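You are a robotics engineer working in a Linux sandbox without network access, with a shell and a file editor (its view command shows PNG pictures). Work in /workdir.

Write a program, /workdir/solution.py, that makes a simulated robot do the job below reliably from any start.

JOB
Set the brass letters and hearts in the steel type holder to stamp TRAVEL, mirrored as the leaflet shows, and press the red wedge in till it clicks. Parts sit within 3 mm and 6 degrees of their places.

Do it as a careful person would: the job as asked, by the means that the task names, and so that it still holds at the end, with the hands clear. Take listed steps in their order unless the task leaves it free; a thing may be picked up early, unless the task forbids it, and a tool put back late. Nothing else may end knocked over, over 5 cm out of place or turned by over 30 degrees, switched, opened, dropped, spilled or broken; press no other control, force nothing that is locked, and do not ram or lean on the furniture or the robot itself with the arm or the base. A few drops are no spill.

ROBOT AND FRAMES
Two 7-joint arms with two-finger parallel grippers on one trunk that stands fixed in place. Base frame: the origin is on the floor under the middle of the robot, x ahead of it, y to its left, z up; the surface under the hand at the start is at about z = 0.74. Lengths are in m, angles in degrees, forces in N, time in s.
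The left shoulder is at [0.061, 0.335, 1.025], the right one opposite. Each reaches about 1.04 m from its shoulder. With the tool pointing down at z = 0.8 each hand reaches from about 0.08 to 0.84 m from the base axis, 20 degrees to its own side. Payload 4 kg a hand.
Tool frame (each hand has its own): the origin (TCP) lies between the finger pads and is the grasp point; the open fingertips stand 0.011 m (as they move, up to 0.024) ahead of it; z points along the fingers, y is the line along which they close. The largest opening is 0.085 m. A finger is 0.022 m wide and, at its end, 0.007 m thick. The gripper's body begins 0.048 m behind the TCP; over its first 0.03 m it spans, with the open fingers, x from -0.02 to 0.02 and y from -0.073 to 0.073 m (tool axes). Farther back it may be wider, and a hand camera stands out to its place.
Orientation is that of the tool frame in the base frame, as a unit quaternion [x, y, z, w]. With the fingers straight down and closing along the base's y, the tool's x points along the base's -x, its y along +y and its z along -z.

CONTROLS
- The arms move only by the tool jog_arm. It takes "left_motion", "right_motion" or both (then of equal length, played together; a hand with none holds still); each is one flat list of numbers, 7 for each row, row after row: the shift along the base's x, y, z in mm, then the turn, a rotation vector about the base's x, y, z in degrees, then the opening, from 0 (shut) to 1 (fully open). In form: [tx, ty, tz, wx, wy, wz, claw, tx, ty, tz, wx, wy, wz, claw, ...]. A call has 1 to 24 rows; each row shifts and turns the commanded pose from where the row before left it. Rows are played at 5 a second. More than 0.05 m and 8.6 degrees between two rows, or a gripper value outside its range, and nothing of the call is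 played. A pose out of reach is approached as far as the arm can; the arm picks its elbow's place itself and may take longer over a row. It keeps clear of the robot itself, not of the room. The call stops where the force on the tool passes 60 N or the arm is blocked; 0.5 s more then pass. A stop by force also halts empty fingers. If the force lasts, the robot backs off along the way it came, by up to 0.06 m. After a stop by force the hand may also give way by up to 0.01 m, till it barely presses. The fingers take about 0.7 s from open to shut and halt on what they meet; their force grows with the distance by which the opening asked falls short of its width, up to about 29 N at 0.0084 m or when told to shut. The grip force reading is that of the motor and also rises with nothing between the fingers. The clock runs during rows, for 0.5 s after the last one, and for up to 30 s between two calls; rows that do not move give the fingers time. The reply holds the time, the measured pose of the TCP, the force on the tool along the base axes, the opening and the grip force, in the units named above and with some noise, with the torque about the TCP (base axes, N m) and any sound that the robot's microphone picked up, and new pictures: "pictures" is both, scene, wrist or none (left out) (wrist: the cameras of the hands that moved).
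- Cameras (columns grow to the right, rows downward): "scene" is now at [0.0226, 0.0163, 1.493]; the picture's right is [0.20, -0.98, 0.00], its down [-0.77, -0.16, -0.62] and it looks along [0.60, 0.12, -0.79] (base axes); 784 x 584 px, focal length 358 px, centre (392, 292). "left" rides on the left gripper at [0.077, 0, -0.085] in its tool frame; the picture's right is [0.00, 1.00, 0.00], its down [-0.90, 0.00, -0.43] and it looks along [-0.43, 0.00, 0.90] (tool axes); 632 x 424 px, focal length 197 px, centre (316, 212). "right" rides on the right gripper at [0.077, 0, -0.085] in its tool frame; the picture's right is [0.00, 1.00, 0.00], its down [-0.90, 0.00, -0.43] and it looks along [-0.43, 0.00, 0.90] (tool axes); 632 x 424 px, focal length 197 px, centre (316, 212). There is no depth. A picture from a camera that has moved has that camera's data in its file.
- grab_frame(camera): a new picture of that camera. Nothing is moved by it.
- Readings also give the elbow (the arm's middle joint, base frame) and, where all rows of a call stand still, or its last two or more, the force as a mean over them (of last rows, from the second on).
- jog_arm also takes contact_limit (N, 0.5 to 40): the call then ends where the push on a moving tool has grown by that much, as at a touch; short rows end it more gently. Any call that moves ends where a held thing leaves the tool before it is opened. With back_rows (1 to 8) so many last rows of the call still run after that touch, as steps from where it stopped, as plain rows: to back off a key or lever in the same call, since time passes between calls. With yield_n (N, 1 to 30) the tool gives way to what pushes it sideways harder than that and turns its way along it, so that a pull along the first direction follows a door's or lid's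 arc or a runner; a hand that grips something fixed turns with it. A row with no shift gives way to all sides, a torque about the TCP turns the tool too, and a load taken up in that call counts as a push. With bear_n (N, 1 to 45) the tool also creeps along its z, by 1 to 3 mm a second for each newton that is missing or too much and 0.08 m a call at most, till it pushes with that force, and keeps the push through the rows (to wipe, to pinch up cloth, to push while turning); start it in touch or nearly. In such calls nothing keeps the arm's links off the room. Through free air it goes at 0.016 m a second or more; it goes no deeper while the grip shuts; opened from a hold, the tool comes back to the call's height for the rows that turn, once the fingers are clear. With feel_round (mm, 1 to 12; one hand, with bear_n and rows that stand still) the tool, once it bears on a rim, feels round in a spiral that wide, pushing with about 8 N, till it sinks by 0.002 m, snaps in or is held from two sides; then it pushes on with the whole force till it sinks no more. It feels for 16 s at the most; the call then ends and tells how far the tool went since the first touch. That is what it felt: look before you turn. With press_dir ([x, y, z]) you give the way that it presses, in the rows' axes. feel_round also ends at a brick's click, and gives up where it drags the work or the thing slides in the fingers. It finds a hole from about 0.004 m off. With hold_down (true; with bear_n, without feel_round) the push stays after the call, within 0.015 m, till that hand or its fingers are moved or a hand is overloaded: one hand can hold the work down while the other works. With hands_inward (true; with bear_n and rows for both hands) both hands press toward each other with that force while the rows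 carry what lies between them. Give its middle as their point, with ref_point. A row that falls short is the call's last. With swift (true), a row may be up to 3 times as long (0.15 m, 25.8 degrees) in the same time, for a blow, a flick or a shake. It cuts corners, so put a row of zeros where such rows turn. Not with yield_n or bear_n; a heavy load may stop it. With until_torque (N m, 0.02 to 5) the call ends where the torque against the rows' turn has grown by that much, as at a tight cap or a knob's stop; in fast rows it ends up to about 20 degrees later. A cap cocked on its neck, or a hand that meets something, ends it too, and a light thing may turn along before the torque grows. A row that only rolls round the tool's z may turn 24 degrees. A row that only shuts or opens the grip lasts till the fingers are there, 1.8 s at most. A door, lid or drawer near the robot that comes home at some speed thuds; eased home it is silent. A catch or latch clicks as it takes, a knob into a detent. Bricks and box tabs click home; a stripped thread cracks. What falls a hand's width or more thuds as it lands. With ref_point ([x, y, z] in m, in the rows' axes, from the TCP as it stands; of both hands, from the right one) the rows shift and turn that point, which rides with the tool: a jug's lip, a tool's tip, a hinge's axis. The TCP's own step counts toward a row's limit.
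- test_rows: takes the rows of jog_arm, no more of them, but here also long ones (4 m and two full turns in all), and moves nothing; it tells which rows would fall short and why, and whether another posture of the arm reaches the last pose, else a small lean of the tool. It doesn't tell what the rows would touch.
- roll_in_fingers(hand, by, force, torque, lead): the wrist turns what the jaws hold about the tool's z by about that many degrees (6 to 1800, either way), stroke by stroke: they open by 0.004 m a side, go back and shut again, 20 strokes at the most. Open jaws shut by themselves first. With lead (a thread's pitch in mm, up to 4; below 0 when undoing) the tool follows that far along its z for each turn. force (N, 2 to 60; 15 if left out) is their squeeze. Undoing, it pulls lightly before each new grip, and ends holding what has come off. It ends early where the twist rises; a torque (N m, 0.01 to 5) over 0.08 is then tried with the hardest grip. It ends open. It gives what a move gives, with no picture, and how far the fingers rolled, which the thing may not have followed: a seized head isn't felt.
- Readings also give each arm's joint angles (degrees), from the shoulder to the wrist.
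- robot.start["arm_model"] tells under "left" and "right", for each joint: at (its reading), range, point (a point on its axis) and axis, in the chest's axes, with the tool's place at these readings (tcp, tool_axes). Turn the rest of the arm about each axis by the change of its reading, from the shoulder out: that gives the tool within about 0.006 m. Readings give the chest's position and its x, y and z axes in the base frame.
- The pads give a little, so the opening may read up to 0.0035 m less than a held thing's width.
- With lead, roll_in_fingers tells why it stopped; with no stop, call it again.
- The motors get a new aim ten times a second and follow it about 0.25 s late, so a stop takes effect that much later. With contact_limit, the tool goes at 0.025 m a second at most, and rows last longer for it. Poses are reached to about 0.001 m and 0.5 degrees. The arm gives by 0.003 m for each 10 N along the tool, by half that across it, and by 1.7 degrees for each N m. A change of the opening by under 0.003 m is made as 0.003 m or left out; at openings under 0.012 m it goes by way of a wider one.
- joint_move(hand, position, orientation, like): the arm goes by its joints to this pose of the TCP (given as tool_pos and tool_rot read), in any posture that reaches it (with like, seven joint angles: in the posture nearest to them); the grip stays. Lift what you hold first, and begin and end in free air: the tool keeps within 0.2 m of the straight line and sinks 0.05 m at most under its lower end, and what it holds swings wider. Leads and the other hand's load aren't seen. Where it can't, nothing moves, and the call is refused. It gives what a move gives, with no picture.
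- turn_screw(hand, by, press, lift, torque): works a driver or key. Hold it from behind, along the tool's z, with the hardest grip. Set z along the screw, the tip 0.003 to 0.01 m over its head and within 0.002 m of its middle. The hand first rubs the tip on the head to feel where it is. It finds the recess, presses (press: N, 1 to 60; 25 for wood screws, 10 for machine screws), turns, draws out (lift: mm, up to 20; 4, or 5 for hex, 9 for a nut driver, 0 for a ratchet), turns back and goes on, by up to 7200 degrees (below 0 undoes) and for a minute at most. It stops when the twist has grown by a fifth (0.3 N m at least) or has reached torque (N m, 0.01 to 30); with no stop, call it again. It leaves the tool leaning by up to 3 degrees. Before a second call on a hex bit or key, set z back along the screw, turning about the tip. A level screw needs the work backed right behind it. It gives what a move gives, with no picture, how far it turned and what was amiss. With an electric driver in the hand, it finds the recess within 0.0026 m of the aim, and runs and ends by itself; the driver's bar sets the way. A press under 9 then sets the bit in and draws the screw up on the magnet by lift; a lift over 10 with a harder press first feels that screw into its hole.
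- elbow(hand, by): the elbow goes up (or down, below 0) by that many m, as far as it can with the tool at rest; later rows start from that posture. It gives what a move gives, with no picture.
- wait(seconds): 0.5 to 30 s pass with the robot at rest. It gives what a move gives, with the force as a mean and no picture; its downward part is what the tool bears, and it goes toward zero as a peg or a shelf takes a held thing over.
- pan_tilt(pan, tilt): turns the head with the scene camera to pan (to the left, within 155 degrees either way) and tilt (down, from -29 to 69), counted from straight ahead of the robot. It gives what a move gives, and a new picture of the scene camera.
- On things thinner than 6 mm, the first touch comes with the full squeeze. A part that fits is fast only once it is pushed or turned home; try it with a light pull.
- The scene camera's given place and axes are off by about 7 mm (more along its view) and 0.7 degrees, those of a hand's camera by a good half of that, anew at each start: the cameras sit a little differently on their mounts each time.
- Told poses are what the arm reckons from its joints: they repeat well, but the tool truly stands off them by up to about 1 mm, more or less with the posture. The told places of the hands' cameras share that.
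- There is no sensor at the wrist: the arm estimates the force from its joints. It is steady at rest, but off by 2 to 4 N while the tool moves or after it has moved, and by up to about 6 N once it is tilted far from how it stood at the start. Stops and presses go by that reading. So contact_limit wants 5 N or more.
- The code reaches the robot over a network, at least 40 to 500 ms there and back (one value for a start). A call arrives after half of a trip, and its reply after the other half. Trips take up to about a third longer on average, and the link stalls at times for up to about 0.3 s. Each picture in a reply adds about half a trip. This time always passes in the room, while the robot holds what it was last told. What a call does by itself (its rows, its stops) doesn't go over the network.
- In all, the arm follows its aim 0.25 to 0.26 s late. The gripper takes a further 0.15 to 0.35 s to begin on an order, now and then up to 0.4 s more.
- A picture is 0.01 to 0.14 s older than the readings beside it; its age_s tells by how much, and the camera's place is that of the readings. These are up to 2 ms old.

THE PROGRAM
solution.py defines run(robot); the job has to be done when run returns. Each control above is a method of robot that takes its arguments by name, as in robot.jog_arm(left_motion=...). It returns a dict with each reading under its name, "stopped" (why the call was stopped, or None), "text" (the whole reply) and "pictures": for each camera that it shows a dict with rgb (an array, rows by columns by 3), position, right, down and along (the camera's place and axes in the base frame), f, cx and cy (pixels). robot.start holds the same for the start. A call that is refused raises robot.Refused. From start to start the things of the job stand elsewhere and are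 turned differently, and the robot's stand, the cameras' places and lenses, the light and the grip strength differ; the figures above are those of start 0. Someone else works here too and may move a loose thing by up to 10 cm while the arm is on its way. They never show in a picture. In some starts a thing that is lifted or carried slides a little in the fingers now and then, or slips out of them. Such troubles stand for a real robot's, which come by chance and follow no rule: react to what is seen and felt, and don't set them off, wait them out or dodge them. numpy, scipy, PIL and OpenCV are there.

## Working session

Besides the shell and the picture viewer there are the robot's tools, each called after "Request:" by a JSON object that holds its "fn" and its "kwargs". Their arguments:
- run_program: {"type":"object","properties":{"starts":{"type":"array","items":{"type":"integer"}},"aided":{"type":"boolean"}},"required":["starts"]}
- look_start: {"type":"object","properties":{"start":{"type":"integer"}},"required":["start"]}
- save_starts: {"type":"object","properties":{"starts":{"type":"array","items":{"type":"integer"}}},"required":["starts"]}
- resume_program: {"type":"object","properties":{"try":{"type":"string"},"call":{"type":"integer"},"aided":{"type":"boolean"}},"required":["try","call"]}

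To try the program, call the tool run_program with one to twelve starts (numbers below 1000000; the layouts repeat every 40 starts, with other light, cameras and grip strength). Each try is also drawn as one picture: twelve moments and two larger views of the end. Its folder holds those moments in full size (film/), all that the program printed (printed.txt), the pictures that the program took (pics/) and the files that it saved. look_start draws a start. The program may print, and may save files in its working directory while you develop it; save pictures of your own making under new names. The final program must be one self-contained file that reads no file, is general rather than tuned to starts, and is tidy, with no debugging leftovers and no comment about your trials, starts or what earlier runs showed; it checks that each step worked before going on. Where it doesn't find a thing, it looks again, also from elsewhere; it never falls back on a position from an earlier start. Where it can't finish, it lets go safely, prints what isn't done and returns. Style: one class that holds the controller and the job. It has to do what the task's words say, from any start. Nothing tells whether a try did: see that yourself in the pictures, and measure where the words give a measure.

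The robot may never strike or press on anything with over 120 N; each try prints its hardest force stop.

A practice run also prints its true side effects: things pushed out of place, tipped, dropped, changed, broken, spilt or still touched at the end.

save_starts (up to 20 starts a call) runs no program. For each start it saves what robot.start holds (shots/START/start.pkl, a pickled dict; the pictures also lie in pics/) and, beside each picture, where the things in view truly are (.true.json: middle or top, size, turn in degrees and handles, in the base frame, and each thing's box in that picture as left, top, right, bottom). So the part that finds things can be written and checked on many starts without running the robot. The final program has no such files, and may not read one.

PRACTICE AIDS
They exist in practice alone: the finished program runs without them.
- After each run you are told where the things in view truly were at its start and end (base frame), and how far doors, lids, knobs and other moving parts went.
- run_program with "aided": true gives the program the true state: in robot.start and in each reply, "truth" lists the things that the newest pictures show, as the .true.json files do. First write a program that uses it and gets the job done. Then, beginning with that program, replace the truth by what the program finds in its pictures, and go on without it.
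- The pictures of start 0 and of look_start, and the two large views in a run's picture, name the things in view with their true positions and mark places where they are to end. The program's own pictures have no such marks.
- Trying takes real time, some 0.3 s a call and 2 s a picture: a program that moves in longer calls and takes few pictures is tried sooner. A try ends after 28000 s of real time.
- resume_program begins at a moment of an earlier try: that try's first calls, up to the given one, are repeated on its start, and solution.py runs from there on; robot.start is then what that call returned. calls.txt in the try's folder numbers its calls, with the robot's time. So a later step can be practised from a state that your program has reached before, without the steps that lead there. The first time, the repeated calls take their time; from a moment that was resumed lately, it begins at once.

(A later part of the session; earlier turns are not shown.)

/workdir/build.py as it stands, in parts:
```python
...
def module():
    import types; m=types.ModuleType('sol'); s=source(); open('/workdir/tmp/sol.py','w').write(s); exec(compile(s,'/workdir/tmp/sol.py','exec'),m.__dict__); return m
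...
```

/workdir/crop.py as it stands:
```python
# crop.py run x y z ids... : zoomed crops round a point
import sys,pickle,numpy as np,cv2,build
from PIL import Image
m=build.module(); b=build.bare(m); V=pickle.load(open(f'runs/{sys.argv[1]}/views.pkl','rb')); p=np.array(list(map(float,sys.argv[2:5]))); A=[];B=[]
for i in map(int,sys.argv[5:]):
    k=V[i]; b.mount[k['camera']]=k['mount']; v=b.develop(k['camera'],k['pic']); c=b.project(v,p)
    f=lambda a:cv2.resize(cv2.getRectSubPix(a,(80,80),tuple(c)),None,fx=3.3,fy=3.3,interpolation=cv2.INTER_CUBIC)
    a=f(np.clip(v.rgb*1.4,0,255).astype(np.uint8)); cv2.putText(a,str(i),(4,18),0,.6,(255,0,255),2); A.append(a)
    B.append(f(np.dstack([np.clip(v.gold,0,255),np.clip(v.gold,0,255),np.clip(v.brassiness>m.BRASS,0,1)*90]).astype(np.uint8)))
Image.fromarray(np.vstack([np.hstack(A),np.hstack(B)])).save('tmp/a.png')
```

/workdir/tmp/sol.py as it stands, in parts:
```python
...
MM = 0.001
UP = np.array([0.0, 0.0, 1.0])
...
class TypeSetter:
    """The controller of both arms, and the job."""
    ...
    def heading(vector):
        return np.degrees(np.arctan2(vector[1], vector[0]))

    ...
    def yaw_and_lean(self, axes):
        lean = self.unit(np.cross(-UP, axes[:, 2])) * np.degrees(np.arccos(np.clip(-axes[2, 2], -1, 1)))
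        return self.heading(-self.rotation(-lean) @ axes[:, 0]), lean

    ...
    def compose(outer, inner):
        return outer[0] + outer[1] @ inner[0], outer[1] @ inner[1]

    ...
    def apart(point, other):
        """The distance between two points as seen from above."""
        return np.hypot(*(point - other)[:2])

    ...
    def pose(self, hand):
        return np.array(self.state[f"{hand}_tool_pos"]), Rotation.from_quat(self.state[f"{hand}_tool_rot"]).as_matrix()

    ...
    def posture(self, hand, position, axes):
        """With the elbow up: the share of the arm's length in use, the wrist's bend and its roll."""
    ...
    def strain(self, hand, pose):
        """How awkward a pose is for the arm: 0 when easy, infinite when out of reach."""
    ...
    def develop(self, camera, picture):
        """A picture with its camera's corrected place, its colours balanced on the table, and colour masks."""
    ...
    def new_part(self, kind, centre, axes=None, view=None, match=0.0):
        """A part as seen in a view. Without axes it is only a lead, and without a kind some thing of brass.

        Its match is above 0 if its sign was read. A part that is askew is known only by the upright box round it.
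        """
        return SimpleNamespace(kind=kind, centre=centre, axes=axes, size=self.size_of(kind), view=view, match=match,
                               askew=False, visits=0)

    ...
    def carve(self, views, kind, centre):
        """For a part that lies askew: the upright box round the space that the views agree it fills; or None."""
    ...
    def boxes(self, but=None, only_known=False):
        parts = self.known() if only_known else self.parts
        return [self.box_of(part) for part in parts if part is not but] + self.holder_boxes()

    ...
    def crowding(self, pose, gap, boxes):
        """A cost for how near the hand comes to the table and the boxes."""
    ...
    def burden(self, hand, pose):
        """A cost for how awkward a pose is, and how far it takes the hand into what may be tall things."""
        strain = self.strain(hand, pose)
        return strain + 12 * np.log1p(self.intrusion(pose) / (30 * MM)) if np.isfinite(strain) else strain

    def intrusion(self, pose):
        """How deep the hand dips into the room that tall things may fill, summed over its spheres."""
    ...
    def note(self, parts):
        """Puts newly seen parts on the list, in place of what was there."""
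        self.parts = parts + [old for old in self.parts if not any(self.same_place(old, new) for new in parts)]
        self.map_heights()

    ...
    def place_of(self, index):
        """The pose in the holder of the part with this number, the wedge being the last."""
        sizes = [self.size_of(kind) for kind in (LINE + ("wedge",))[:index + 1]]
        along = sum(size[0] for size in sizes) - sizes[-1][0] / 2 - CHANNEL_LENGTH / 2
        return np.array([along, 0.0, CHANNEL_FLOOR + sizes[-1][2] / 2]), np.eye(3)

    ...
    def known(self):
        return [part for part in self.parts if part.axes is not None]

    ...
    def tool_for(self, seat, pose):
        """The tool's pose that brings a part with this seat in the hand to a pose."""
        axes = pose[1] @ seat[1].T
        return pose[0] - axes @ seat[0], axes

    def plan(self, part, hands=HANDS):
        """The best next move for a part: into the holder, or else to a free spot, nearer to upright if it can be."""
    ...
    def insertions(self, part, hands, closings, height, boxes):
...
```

View /workdir/tmp/a.png

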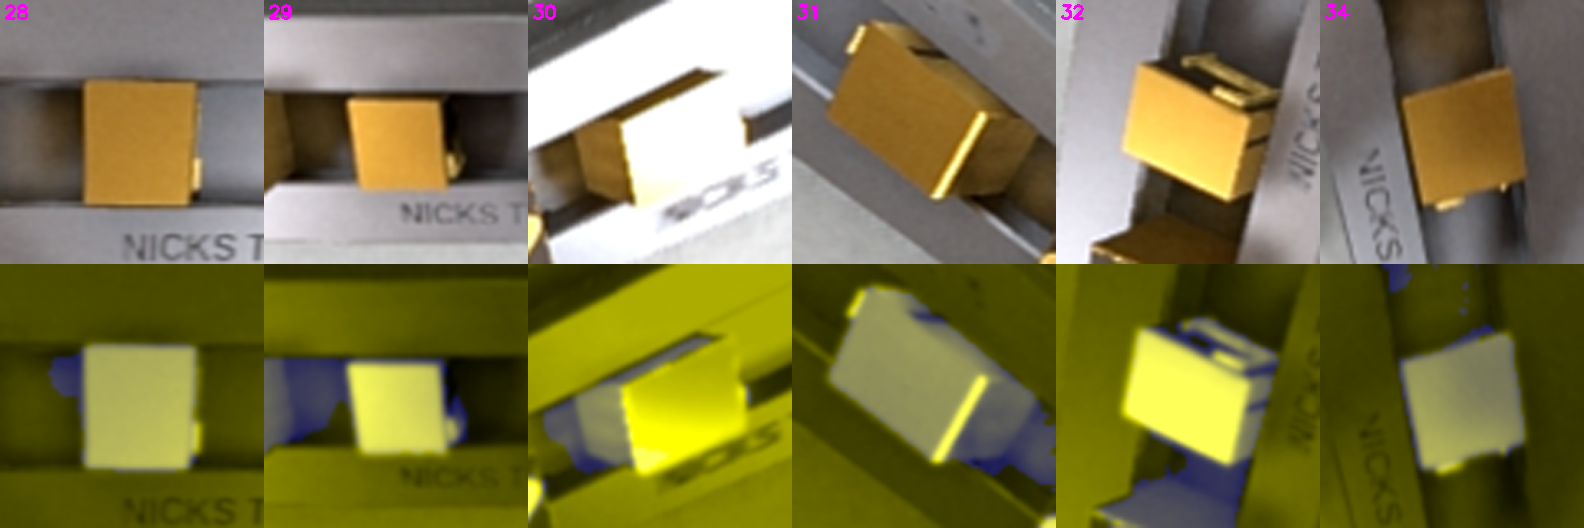

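```bash
cd /workdir; ls shots | tr '\n' ' '; cat > off.py <<'X'
# offline planner state at picture n of a run
import pickle,numpy as np,build,re,types
m=build.module(); MM=.001; UP=m.UP
def load(run,n):
    V=pickle.load(open(f'runs/{run}/views.pkl','rb')); k=V[n]; st=int(re.search(r'start(\d+)',run)[1])%40
    start=pickle.load(open(f'shots/{st}/start.pkl','rb')); b=m.TypeSetter(types.SimpleNamespace(start=start))
    b.holder=k['holder']; b.count=k['count']; b.parts=[b.new_part(*p[:3],match=.99) for p in k['parts']]; b.heights=k['heights'].astype(float); b.bounds=b.heights.copy(); b.V=V
    b.map_heights=lambda:None
    for v in V[:n+1]: b.mount[v['camera']]=v['mount']
    b.view=lambda i:b.develop(V[i]['camera'],V[i]['pic'])
    return b
def show(b,plans,n=6):
    for g in sorted(plans,key=lambda g:g.cost)[:n]:
        y,l=b.yaw_and_lean(g.pose[1]); print(g.hand,'cost %.1f'%g.cost,g.pose[0].round(4),'yaw %.0f lean %.0f open %.0f'%(y,np.linalg.norm(l),g.opening/MM),'burden %.1f'%b.burden(g.hand,g.pose),'crowd %.1f'%b.crowding(g.pose,g.opening,b.boxes(g.part)))
X
cat > t23.py <<'X'
from off import *
b=load('018_start6',32); p=b.carve([b.view(i) for i in range(28,33)],'L',np.array([.71,.114,.752])); print(p.centre,p.size); b.note([p]); print([(q.kind,q.centre.round(3)) for q in b.parts if b.apart(q.centre,p.centre)<.06])
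show(b,[b.plan(p,['left'])])
import re
n=[int(re.search(r'pic (\d+)',l)[1]) for l in open('runs/018_start12/log.txt') if ' pic ' in l and 1060<float(l.split()[0])<1070][-1]
b=load('018_start12',n); p=[q for q in b.known() if q.kind=='V'][0]; print(p.centre,b.heading(p.axes[:,0]),[(q.kind,q.centre.round(3)) for q in b.parts])
cl=[s*a for a in p.axes.T[:2] for s in(1,-1)]; G=b.insertions(p,m.HANDS,cl,.023,b.boxes(p)); show(b,G)
place=b.compose(b.holder,b.place_of(b.count))
for g in sorted(G,key=lambda g:g.cost)[:6]: q=b.tool_for(g.seat,place); print(b.strain(g.hand,q),b.intrusion(q),b.posture(g.hand,*q))
from PIL import Image; import cv2
h=np.clip(b.heights/.3*255,0,255).astype(np.uint8); h=cv2.resize(h.T[::-1,::-1],None,fx=4,fy=4,interpolation=0)
s=[v for v in b.V if v['camera']=='scene'][-1]['pic']['rgb']
Image.fromarray(np.hstack([np.pad(np.dstack([h]*3),((0,584-len(h)),(0,0),(0,0))),s])).save('tmp/a.png')
X
python t23.py
```

```text
0 1 10 11 12 13 14 15 16 17 18 19 2 20 21 22 23 24 25 26 27 28 29 3 30 31 32 33 34 35 36 37 38 39 4 5 6 7 8 9 [0.70997363 0.11471757 0.7685    ] [0.02998784 0.02252184 0.0165    ]
[('L', array([0.71 , 0.115, 0.768])), ('heart', array([0.709, 0.151, 0.76 ]))]
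left cost 13.9 [0.71   0.1147 0.787 ] yaw -90 lean 0 open 36 burden 0.0 crowd 0.0
[ 4.19797754e-01 -5.59774484e-04  7.51500000e-01] 90.1074068182173 [('V', array([ 0.42 , -0.001,  0.752])), ('R', array([0.491, 0.051, 0.752])), ('heart', array([0.624, 0.137, 0.752])), ('K', array([ 0.556, -0.241,  0.752])), ('Y', array([0.667, 0.13 , 0.752])), ('heart', array([0.56 , 0.001, 0.76 ])), ('L', array([ 0.561, -0.015,  0.76 ])), ('E', array([ 0.561, -0.031,  0.76 ])), ('F', array([ 0.655, -0.17 ,  0.752])), ('P', array([0.667, 0.01 , 0.752])), ('T', array([ 0.728, -0.063,  0.752])), ('A', array([ 0.404, -0.335,  0.752])), (None, array([ 0.586, -0.697,  0.752])), (None, array([ 0.623, -0.716,  0.752])), (None, array([ 0.644, -0.748,  0.752])), (None, array([0.914, 0.259, 0.752])), ('wedge', array([0.886, 0.058, 0.752])), ('wedge', array([0.999, 0.003, 0.752])), ('wedge', array([0.834, 0.083, 0.752])), ('wedge', array([ 0.859, -0.171,  0.752])), ('wedge', array([ 0.634, -0.255,  0.752]))]
left cost 7.4 [0.4198 0.0062 0.777 ] yaw -90 lean 12 open 35 burden 0.0 crowd 0.0
right cost 7.4 [0.4198 0.0062 0.777 ] yaw -90 lean 12 open 35 burden 0.0 crowd 0.0
left cost 7.9 [0.4198 0.0062 0.777 ] yaw 90 lean 12 open 35 burden 0.0 crowd 0.0
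left cost 8.5 [0.4198 0.0037 0.7762] yaw -90 lean 6 open 35 burden 0.0 crowd 0.0
right cost 8.5 [0.4198 0.0037 0.7762] yaw -90 lean 6 open 35 burden 0.0 crowd 0.0
left cost 8.6 [0.4198 0.0013 0.7752] yaw 90 lean 0 open 35 burden 0.0 crowd 0.0
0.0 0.018913210195281305 (np.float64(0.924514367480614), np.float64(77.48847514566546), np.float64(45.019209746507904))
0.0 0.018913210195281305 (np.float64(0.7481182340670995), np.float64(43.3707624548167), np.float64(-101.58976755673109))
0.546057802450548 0.018913210195281305 (np.float64(0.924514367480614), np.float64(77.48847514566546), np.float64(-134.9807902534921))
0.0 0.027056024677040824 (np.float64(0.8943446608190919), np.float64(68.72572924337378), np.float64(47.911434915376226))
0.0 0.027056024677040824 (np.float64(0.768211308906225), np.float64(47.06502332684197), np.float64(-111.3771649087128))
0.0 0.031648877920871565 (np.float64(0.8648405744508821), np.float64(60.755699190894504), np.float64(-127.73277062825663))
```

View /workdir/tmp/a.png

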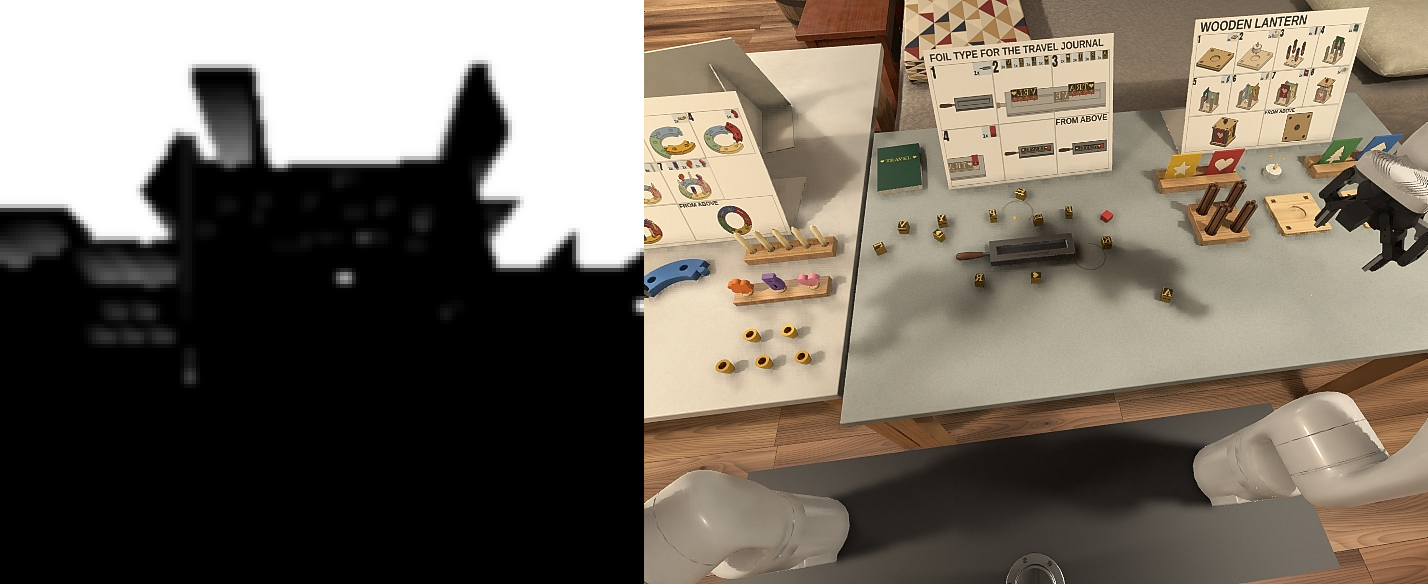

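```bash
cd /workdir; cat > solution.py <<'X'
import numpy as np
def run(robot):
    def say(t,r): print(t,round(r['time_s'],1),np.round(np.array(r['left_tool_pos'])*1000,1),r.get('left_mean force',r['left_contact_force']),r['stopped'],r['text'].partition('heard')[2][:30])
    r=robot.jog_arm(left_motion=[0,0,0,0,0,0,0]*2); say('start',r)
    r=robot.jog_arm(left_motion=[0,0,-2,0,0,0,0]*8,contact_limit=6); say('touch',r)
    for n in (15,25,35,40,45,45):
        r=robot.jog_arm(left_motion=[0,0,0,0,0,0,0]*10,bear_n=n,press_dir=[0,0,-1]) if 0 else robot.jog_arm(left_motion=[0,0,0,0,0,0,0]*10,bear_n=n); say(n,r)
        if 'heard' in r['text']: break
    print(r['text'])
    r=robot.jog_arm(left_motion=[0,0,0,0,0,0,0]*4); say('rest',r)
    r=robot.jog_arm(left_motion=[0,0,10,0,0,0,0]*3); say('up',r)
X
```

```text
(no output)
```

Request:
{"fn": "resume_program", "kwargs": {"try": "018_start6", "call": 628, "aided": true}}

```text
start 6: the program ran to its end; ended at 1105 s after 10 calls; force stops 0; side effects: wj wedge is still touched; picture: runs/019_start6/film.png
truly, at the start (base frame, m): brass heart middle [0.748, 0.39, 0.752], turned -125.0 degrees; letter l type middle [0.81, 0.047, 0.752], turned 172.0 degrees; letter e type middle [0.591, 0.025, 0.752], turned 180.0 degrees; letter v type middle [0.718, 0.34, 0.752], turned 136.0 degrees; letter a type middle [0.689, -0.174, 0.752], turned 74.0 degrees; letter r type middle [0.74, 0.29, 0.752], turned 157.0 degrees; letter t type middle [0.629, 0.01, 0.752], turned 119.0 degrees; brass heart middle [0.768, -0.142, 0.752], turned -31.0 degrees; locking wedge middle [0.537, 0.168, 0.748], turned -94.0 degrees; brass candle cup middle [0.505, 0.618, 0.752], turned 180.0 degrees; brass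 candle cup middle [0.505, 0.546, 0.752], turned 180.0 degrees; letter k type middle [0.705, -0.09, 0.752], turned -88.0 degrees; brass candle cup middle [0.505, 0.69, 0.752], turned 180.0 degrees; brass candle cup middle [0.565, 0.582, 0.752], turned 180.0 degrees; brass candle cup middle [0.565, 0.654, 0.752], turned 180.0 degrees; corner post middle [0.7, -0.33, 0.798], turned -90.0 degrees
truly, at the end (base frame, m): brass heart middle [0.721, 0.022, 0.76], turned -88.0 degrees; letter l type middle [0.716, 0.129, 0.76], turned -87.0 degrees; letter e type middle [0.717, 0.113, 0.76], turned -87.0 degrees; letter v type middle [0.717, 0.094, 0.76], turned -87.0 degrees; letter a type middle [0.718, 0.074, 0.76], turned -88.0 degrees; letter r type middle [0.72, 0.055, 0.76], turned -88.0 degrees; letter t type middle [0.72, 0.038, 0.76], turned -88.0 degrees; brass heart middle [0.715, 0.145, 0.76], turned -87.0 degrees; locking wedge middle [0.721, 0.004, 0.76], turned 92.0 degrees; steel type holder middle [0.717, 0.113, 0.749], turned -87.0 degrees; letter f type middle [0.805, -0.02, 0.752], turned -93.0 degrees; letter k type middle [0.705, -0.09, 0.752], turned -88.0 degrees; letter p type middle [0.817, 0.16, 0.752], turned -88.0 degrees; leaflet middle [0.987, 0.008, 0.873], turned -94.0 degrees; letter y type middle [0.817, 0.28, 0.752], turned -86.0 degrees; corner post middle [0.7, -0.33, 0.798], turned -90.0 degrees
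start 1083.9 [715.   10.3 806.5] [-0.9, -0.56, -0.8] None 
touch 1086.3 [714.7  10.4 795.8] [-0.7, 0.0, 0.8] stopped in row 8 (left hand): the force on the tool changed by as much as was asked; the commanded pose now lies on the row's line, as far along as the tool got 
15 1088.9 [714.9  10.5 795.5] [-6.03, 4.68, 12.73] None 
25 1091.5 [717.3  10.  794.2] [-8.5, 8.32, 22.07] None 
35 1094.2 [717.4   9.8 794. ] [-12.6, 11.87, 32.15] None 
40 1096.8 [720.1   7.3 794. ] [-11.69, 11.43, 37.32] None 
45 1099.4 [720.3   7.2 793.9] [-13.29, 12.19, 42.78] None 
45 1102.1 [720.3   7.2 793.9] [-13.03, 12.14, 43.34] None 
time_s: 1102.1
left_tool_pos: [0.7203, 0.0072, 0.7939]
left_tool_rot: [0.713, -0.696, 0.07, 0.052]
left_contact_force: [-12.4, 12.1, 43.7]
left_mean force: [-13.03, 12.14, 43.34]
left_wrist_torque: [0.72, 0.07, 0.05]
left_finger_gap: 0.0
left_grasp_force: 34.0
left_joint angles: [21.2, 71.6, -5.3, 29.6, -3.7, 73.7, 66.8]
left_elbow: [0.434, 0.191, 1.158]
right_tool_pos: [0.3292, -0.5186, 1.0006]
right_tool_rot: [0.575, 0.818, 0.001, 0.002]
right_contact_force: [-0.1, -0.3, 0.4]
right_mean force: [0.02, -0.28, 0.4]
right_wrist_torque: [0.12, 0.16, 0.08]
right_finger_gap: 0.04
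right_grasp_force: 0.0
right_joint angles: [-17.4, 5.8, 19.7, 109.7, -2.3, 64.7, 147.8]
right_elbow: [0.1009, -0.3489, 1.443]
left joints allow a turn about the tool's z of: [110.0, -250.0]
chest position: [-0.0013, 0.0003, 1.025]
chest axes: [[1.0, 0.0, 0.0013], [0.0, 1.0, -0.0002], [-0.0013, 0.0002, 1.0]]
head pan, tilt: [-6.5, 60.4]
rest 1103.5 [720.4   7.2 793.9] [-12.34, 11.96, 43.68] None 
up 1104.7 [719.6   6.1 795.5] [1.8, 2.9, 8.4] None
```

```bash
cd /workdir; for d in runs/01[5-8]*; do if grep -q " press" $d/log.txt; then echo "$d $(grep -c ' press' $d/log.txt) | $(grep ' press' $d/log.txt | head -1 | cut -c14- | tr -s ' ') | $(grep ' press' $d/log.txt | tail -2 | cut -c14- | tr -s ' ' | tr '\n' ' ')"; fi; done; python - <<'X'
from off import *
b=load('018_start6',132)
for i in(132,133): print([(t['name'],t['centre'],t['foot_top_z'],t['yaw'],t['tilt']) for t in b.V[i]['truth'] if t['name'] in('locking wedge','brass heart')])
X
python crop.py 018_start6 0.718 0.008 0.77 132 133 134 135 136 137
```

```text
runs/015_start10 4 | s [ 0.4 0.5 -13.9] [-0.52 -1.77 5.83] False | s [ 0.4 0.6 -14.2] [-0.99 -0.33 13.38] False s [ 0.5 0.5 -14.7] [-1.56 1.04 16.33] True 
runs/015_start16 3 | s [ -0.3 0.4 -12.6] [-1.81 0.09 11.27] False | s [ -0.3 0.4 -12.7] [-2.96 -0.5 14.7 ] False s [ 0.2 0.4 -13.7] [-4.25 0.27 19.34] True 
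runs/015_start2 8 | s [ 0.5 0.7 -13.3] [-0.92 0.77 4.63] False | s [ 1.4 0.6 -13.7] [-6.21 4.3 25.63] False s [ 1.1 0.4 -14.6] [-7.84 5.48 30.12] True 
runs/015_start7 6 | s [ 0.1 -0.3 -13.2] [-1.07 -1.23 5.55] False | s [ -0.1 -0.1 -13.5] [-6.09 -4.5 21.23] False s [ 0.5 -0.5 -14.4] [-8. -6.17 24.85] True 
runs/017_start21 7 | s [ -0. 0.4 -13.2] [-0.85 -1.82 3.52] False | s [ -0.3 0.6 -13.5] [-6.35 -4.13 21.96] False s [ -0. 0.4 -14.5] [-7.09 -4.32 23.52] True 
runs/017_start4 7 | s [ 0.1 0.5 -14. ] [-2.22 -1.38 9.26] False | s [ -0.2 0.8 -14.4] [-6.09 -2.85 27.75] False s [ 0.1 0.2 -14.9] [-10.63 -4.76 31.95] True 
runs/017_start8 7 | s [ 0.6 0.3 -13.8] [-2.3 0.09 7.05] False | s [ 0.8 0.5 -14.1] [-7.65 2.88 26.42] False s [ 0.6 0.6 -15.2] [-9.37 3.55 29.67] True 
runs/018_start11 6 | s [ -0.1 0.2 -13.5] [ 1.1 -2.32 6.94] False | s [ -0.6 0.8 -13.9] [-3.45 -5.91 21.44] False s [ -0.2 0.7 -14.8] [-5.28 -7.53 23.6 ] True 
runs/018_start13 3 | s [ 0.5 0.1 -13.2] [-1.96 1.47 8.78] False | s [ 0.5 0.1 -13.3] [-2.46 1.27 13.24] False s [ 0.5 -0.3 -14.2] [-3.62 2.23 15.1 ] True 
runs/018_start43 5 | s [ 0.1 0.1 -13.5] [-0.23 -1.51 4.7 ] False | s [ -0.2 0.3 -13.8] [-3.89 -3.71 16.89] False s [ 0.1 -0.3 -14.7] [-5.05 -4.7 19.47] True 
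runs/018_start6 17 | s [ -0.1 0.2 -11.2] [-2.32 0.14 3.2 ] False | s [ -0. 3.8 -13. ] [-15.28 8.59 43. ] False s [ -0. 3.9 -13. ] [-17.07 9.49 46.51] False 
runs/018_start9 8 | s [ 0.1 0.5 -13.1] [ 0.41 -1.66 5. ] False | s [ -0.1 1.4 -13.5] [-7.5 -4.09 27.51] False s [ 0.4 0.5 -14.5] [-9.14 -4.1 30.53] True 
[('brass heart', [0.715, 0.027, 0.76], [0.748, 0.771], -89.0, 0), ('brass heart', [0.712, 0.151, 0.76], [0.748, 0.771], -89.0, 0), ('locking wedge', [0.716, 0.009, 0.76], [0.749, 0.77], 92.0, 0)]
[('brass heart', [0.719, 0.024, 0.76], [0.748, 0.771], -87.0, 0), ('brass heart', [0.714, 0.149, 0.76], [0.748, 0.771], -88.0, 0), ('locking wedge', [0.719, 0.007, 0.76], [0.749, 0.77], 92.0, 0)]
```

View /workdir/tmp/a.png

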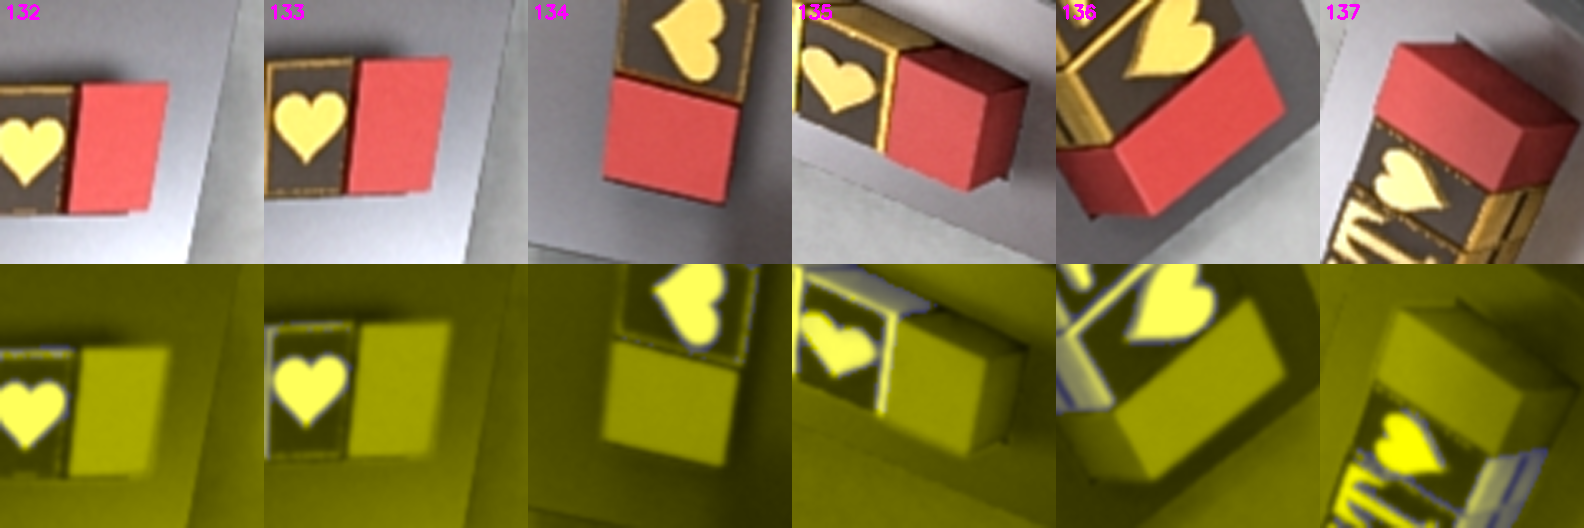

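```bash
cd /workdir; cat > solution.py <<'X'
import numpy as np
def run(robot):
    def say(t,r): print(t,round(r['time_s'],1),np.round(np.array(r['left_tool_pos'])*1000,1),r.get('left_mean force',r['left_contact_force']),r['stopped'] and 'STOP',r['text'].partition('heard')[2][:30])
    r=robot.jog_arm(left_motion=[0,-4,0,0,0,0,0]+[0,0,0,0,0,0,0]*2); say('start',r); f0=np.array(r['left_mean force'])
    r=robot.jog_arm(left_motion=[0,0,-2,0,0,0,0]*8,contact_limit=6); say('touch',r); f=f0
    for n in range(16):
        d=0.35*(f-f0)
        r=robot.jog_arm(left_motion=[float(d[0]),float(d[1]),-2.5,0,0,0,0]+[0,0,0,0,0,0,0]*2); say(n,r); f=np.array(r['left_mean force'])
        if r['stopped'] or f[2]>52: break
    r=robot.jog_arm(left_motion=[0,0,10,0,0,0,0]*7); say('up',r)
X
```

```text
(no output)
```

Request:
{"fn": "resume_program", "kwargs": {"try": "018_start6", "call": 628}}

```text
start 6: the program ran to its end; ended at 1108 s after 18 calls; force stops 0; side effects: none; picture: runs/020_start6/film.png
truly, at the start (base frame, m): brass heart middle [0.748, 0.39, 0.752], turned -125.0 degrees; letter l type middle [0.81, 0.047, 0.752], turned 172.0 degrees; letter e type middle [0.591, 0.025, 0.752], turned 180.0 degrees; letter v type middle [0.718, 0.34, 0.752], turned 136.0 degrees; letter a type middle [0.689, -0.174, 0.752], turned 74.0 degrees; letter r type middle [0.74, 0.29, 0.752], turned 157.0 degrees; letter t type middle [0.629, 0.01, 0.752], turned 119.0 degrees; brass heart middle [0.768, -0.142, 0.752], turned -31.0 degrees; locking wedge middle [0.537, 0.168, 0.748], turned -94.0 degrees; brass candle cup middle [0.505, 0.618, 0.752], turned 180.0 degrees; brass candle cup middle [0.505, 0.546, 0.752], turned 180.0 degrees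; letter k type middle [0.705, -0.09, 0.752], turned -88.0 degrees; brass candle cup middle [0.505, 0.69, 0.752], turned 180.0 degrees; brass candle cup middle [0.565, 0.582, 0.752], turned 180.0 degrees; brass candle cup middle [0.565, 0.654, 0.752], turned 180.0 degrees; corner post middle [0.7, -0.33, 0.798], turned -90.0 degrees
truly, at the end (base frame, m): brass heart middle [0.715, 0.026, 0.76], turned -89.0 degrees; letter l type middle [0.712, 0.134, 0.76], turned -89.0 degrees; letter e type middle [0.713, 0.118, 0.76], turned -89.0 degrees; letter v type middle [0.713, 0.099, 0.76], turned -89.0 degrees; letter a type middle [0.714, 0.079, 0.76], turned -89.0 degrees; letter r type middle [0.715, 0.06, 0.76], turned -89.0 degrees; letter t type middle [0.715, 0.043, 0.76], turned -89.0 degrees; brass heart middle [0.712, 0.151, 0.76], turned -89.0 degrees; locking wedge middle [0.716, 0.009, 0.76], turned 91.0 degrees; steel type holder middle [0.713, 0.118, 0.749], turned -89.0 degrees; letter f type middle [0.805, -0.02, 0.752], turned -93.0 degrees; letter k type middle [0.705, -0.09, 0.752], turned -88.0 degrees; letter p type middle [0.817, 0.16, 0.752], turned -88.0 degrees; leaflet middle [0.987, 0.008, 0.873], turned -94.0 degrees; letter y type middle [0.817, 0.28, 0.752], turned -86.0 degrees; corner post middle [0.7, -0.33, 0.798], turned -90.0 degrees
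start 1084.1 [714.6   6.9 806.8] [-0.91, -0.11, -1.28] None 
touch 1086.5 [715.1   6.5 795.9] [-0.8, -0.3, 0.8] STOP 
0 1087.7 [715.2   6.5 795.9] [-1.58, 0.03, 2.78] None 
1 1088.9 [715.1   6.5 795.8] [-1.25, 0.22, 5.59] None 
2 1090.2 [715.1   6.3 795.7] [-2.16, 0.67, 7.88] None 
3 1091.4 [715.1   6.3 795.7] [-3.85, 1.59, 11.47] None 
4 1092.6 [715.1   6.4 795.6] [-2.9, 1.48, 13.38] None 
5 1093.8 [715.    6.6 795.4] [-3.18, 1.09, 16.34] None 
6 1095.1 [714.8   8.3 795.1] [-2.49, 1.59, 18.18] None 
7 1096.3 [714.8   8.3 794.7] [-3.09, 1.73, 20.59] None 
8 1097.5 [714.7   8.4 794.7] [-2.95, 1.01, 22.65] None 
9 1098.8 [714.6   8.5 794.7] [-2.59, 1.22, 25.4] None 
10 1100.0 [714.6   8.5 794.7] [-3.52, 1.62, 27.88] None 
11 1101.2 [714.5   8.7 794.7] [-3.89, 1.19, 30.46] None 
12 1102.5 [714.4   8.7 794.7] [-3.31, 1.12, 32.27] None 
13 1103.7 [714.4   8.7 794.6] [-2.77, 1.39, 35.4] None 
14 1105.4 [714.7   8.6 796. ] [-2.59, 0.7, 37.28] STOP 
up 1107.5 [714.9   9.  863.4] [-1.3, -1.3, -1.8] None
```

```bash
cd /workdir; for d in runs/00* runs/01[0-4]*; do [ -f $d/log.txt ] && grep " press" $d/log.txt | tail -1 | sed "s|^|$d |" | tr -s ' '; done; cat > solution.py <<'X'
import numpy as np
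from scipy.spatial.transform import Rotation as R
def run(robot):
    def say(t,r): print(t,round(r['time_s'],1),np.round(np.array(r['left_tool_pos'])*1000,1),R.from_quat(r['left_tool_rot']).as_matrix()[:2,2].round(3),r.get('left_mean force',r['left_contact_force']),r['left_wrist_torque'],r['stopped'] and 'STOP',r['text'].partition('heard')[2][:30])
    z=R.from_quat(robot.start['left_tool_rot']).as_matrix()[:,2]; w=np.degrees(np.cross(z,[0,0,-1]))/2
    r=robot.jog_arm(left_motion=[0.5,-4,0,*map(float,w),0]*2+[0,0,0,0,0,0,0]*2); say('start',r); f0=np.array(r['left_mean force'])
    r=robot.jog_arm(left_motion=[0,0,-2,0,0,0,0]*8,contact_limit=6); say('touch',r); f=f0
    for n in (10,15,20,25,30,35,40,45,45,45):
        d=0.35*(f-f0)
        r=robot.jog_arm(left_motion=[float(d[0]),float(d[1]),0,0,0,0,0]+[0,0,0,0,0,0,0]*6,bear_n=n); say(n,r); f=np.array(r.get('left_mean force',r['left_contact_force']))
    for n in range(5):
        d=0.35*(f-f0)
        r=robot.jog_arm(left_motion=[float(d[0]),float(d[1]),-2.5,0,0,0,0]+[0,0,0,0,0,0,0]*2); say(n,r); f=np.array(r['left_mean force'])
        if r['stopped'] or f[2]>54: break
    r=robot.jog_arm(left_motion=[0,0,10,0,0,0,0]*7); say('up',r)
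X
```

```text
runs/014_start5 565.3 press [ -0.6 -0.3 -12.2] [-6.37 -5.15 23.23] True
```

Request:
{"fn": "resume_program", "kwargs": {"try": "018_start6", "call": 628}}

```text
start 6: the program ran to its end; ended at 1112 s after 14 calls; force stops 0; side effects: none; picture: runs/021_start6/film.png
truly, at the start (base frame, m): brass heart middle [0.748, 0.39, 0.752], turned -125.0 degrees; letter l type middle [0.81, 0.047, 0.752], turned 172.0 degrees; letter e type middle [0.591, 0.025, 0.752], turned 180.0 degrees; letter v type middle [0.718, 0.34, 0.752], turned 136.0 degrees; letter a type middle [0.689, -0.174, 0.752], turned 74.0 degrees; letter r type middle [0.74, 0.29, 0.752], turned 157.0 degrees; letter t type middle [0.629, 0.01, 0.752], turned 119.0 degrees; brass heart middle [0.768, -0.142, 0.752], turned -31.0 degrees; locking wedge middle [0.537, 0.168, 0.748], turned -94.0 degrees; brass candle cup middle [0.505, 0.618, 0.752], turned 180.0 degrees; brass candle cup middle [0.505, 0.546, 0.752], turned 180.0 degrees; letter k type middle [0.705, -0.09, 0.752], turned -88.0 degrees; brass candle cup middle [0.505, 0.69, 0.752], turned 180.0 degrees; brass candle cup middle [0.565, 0.582, 0.752], turned 180.0 degrees; brass candle cup middle [0.565, 0.654, 0.752], turned 180.0 degrees; corner post middle [0.7, -0.33, 0.798], turned -90.0 degrees
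truly, at the end (base frame, m): brass heart middle [0.715, 0.026, 0.76], turned -89.0 degrees; letter l type middle [0.713, 0.134, 0.76], turned -89.0 degrees; letter e type middle [0.713, 0.118, 0.76], turned -89.0 degrees; letter v type middle [0.713, 0.099, 0.76], turned -89.0 degrees; letter a type middle [0.714, 0.079, 0.76], turned -89.0 degrees; letter r type middle [0.715, 0.06, 0.76], turned -89.0 degrees; letter t type middle [0.715, 0.042, 0.76], turned -89.0 degrees; brass heart middle [0.712, 0.15, 0.76], turned -89.0 degrees; locking wedge middle [0.716, 0.009, 0.759], turned 91.0 degrees; steel type holder middle [0.713, 0.117, 0.749], turned -89.0 degrees; letter f type middle [0.805, -0.02, 0.752], turned -93.0 degrees; letter k type middle [0.705, -0.09, 0.752], turned -88.0 degrees; letter p type middle [0.817, 0.16, 0.752], turned -88.0 degrees; leaflet middle [0.987, 0.008, 0.873], turned -94.0 degrees; corner post middle [0.7, -0.33, 0.798], turned -90.0 degrees; corner post middle [0.76, -0.33, 0.798], turned -90.0 degrees
start 1084.5 [714.6   3.1 806.8] [ 0.003 -0.008] [-0.54, -0.79, -0.81] [0.14, -0.26, -0.13] None 
touch 1087.1 [714.7   1.8 794.6] [ 0.003 -0.006] [0.6, -0.5, 0.5] [0.26, -0.02, 0.11] STOP 
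10 1089.2 [714.9   2.  794.4] [ 0.004 -0.007] [-1.87, -0.02, 8.26] [0.39, 0.03, 0.13] None 
15 1091.2 [714.8   1.9 794.3] [ 0.009 -0.006] [-2.03, 0.34, 14.22] [0.45, 0.04, 0.15] None 
20 1093.2 [714.9   1.6 794.3] [ 0.01  -0.004] [-4.09, 1.58, 19.53] [0.51, 0.1, 0.13] None 
25 1095.2 [714.8   1.7 794.2] [ 0.013 -0.007] [-4.17, 1.22, 24.2] [0.55, 0.1, 0.1] None 
30 1097.2 [714.6   2.1 793.3] [ 0.017 -0.008] [-4.41, 1.73, 28.56] [0.58, 0.08, 0.09] None : snap
35 1099.2 [714.5   2.1 793.3] [ 0.024 -0.01 ] [-4.3, 1.23, 34.16] [0.6, 0.07, 0.11] None 
40 1101.3 [714.4   2.2 793.3] [ 0.028 -0.011] [-5.01, 1.1, 39.16] [0.63, 0.11, 0.12] None 
45 1103.8 [714.5   2.4 793.7] [ 0.033 -0.01 ] [-4.26, 1.63, 44.43] [0.41, 0.35, 0.02] STOP 
45 1105.8 [714.6   2.2 793.3] [ 0.044 -0.007] [-12.81, 7.16, 31.16] [0.68, 0.56, 0.06] None 
45 1107.8 [714.4   2.3 793.3] [ 0.054 -0.014] [-10.71, 6.1, 43.78] [0.58, 0.42, -0.01] None 
0 1109.6 [714.3   2.6 793.8] [ 0.065 -0.016] [-5.51, 3.0, 44.54] [0.33, -0.06, 0.0] STOP 
up 1111.6 [715.2   2.7 862.4] [ 0.067 -0.02 ] [-0.1, -0.8, -0.9] [0.24, -0.33, -0.1] None
```

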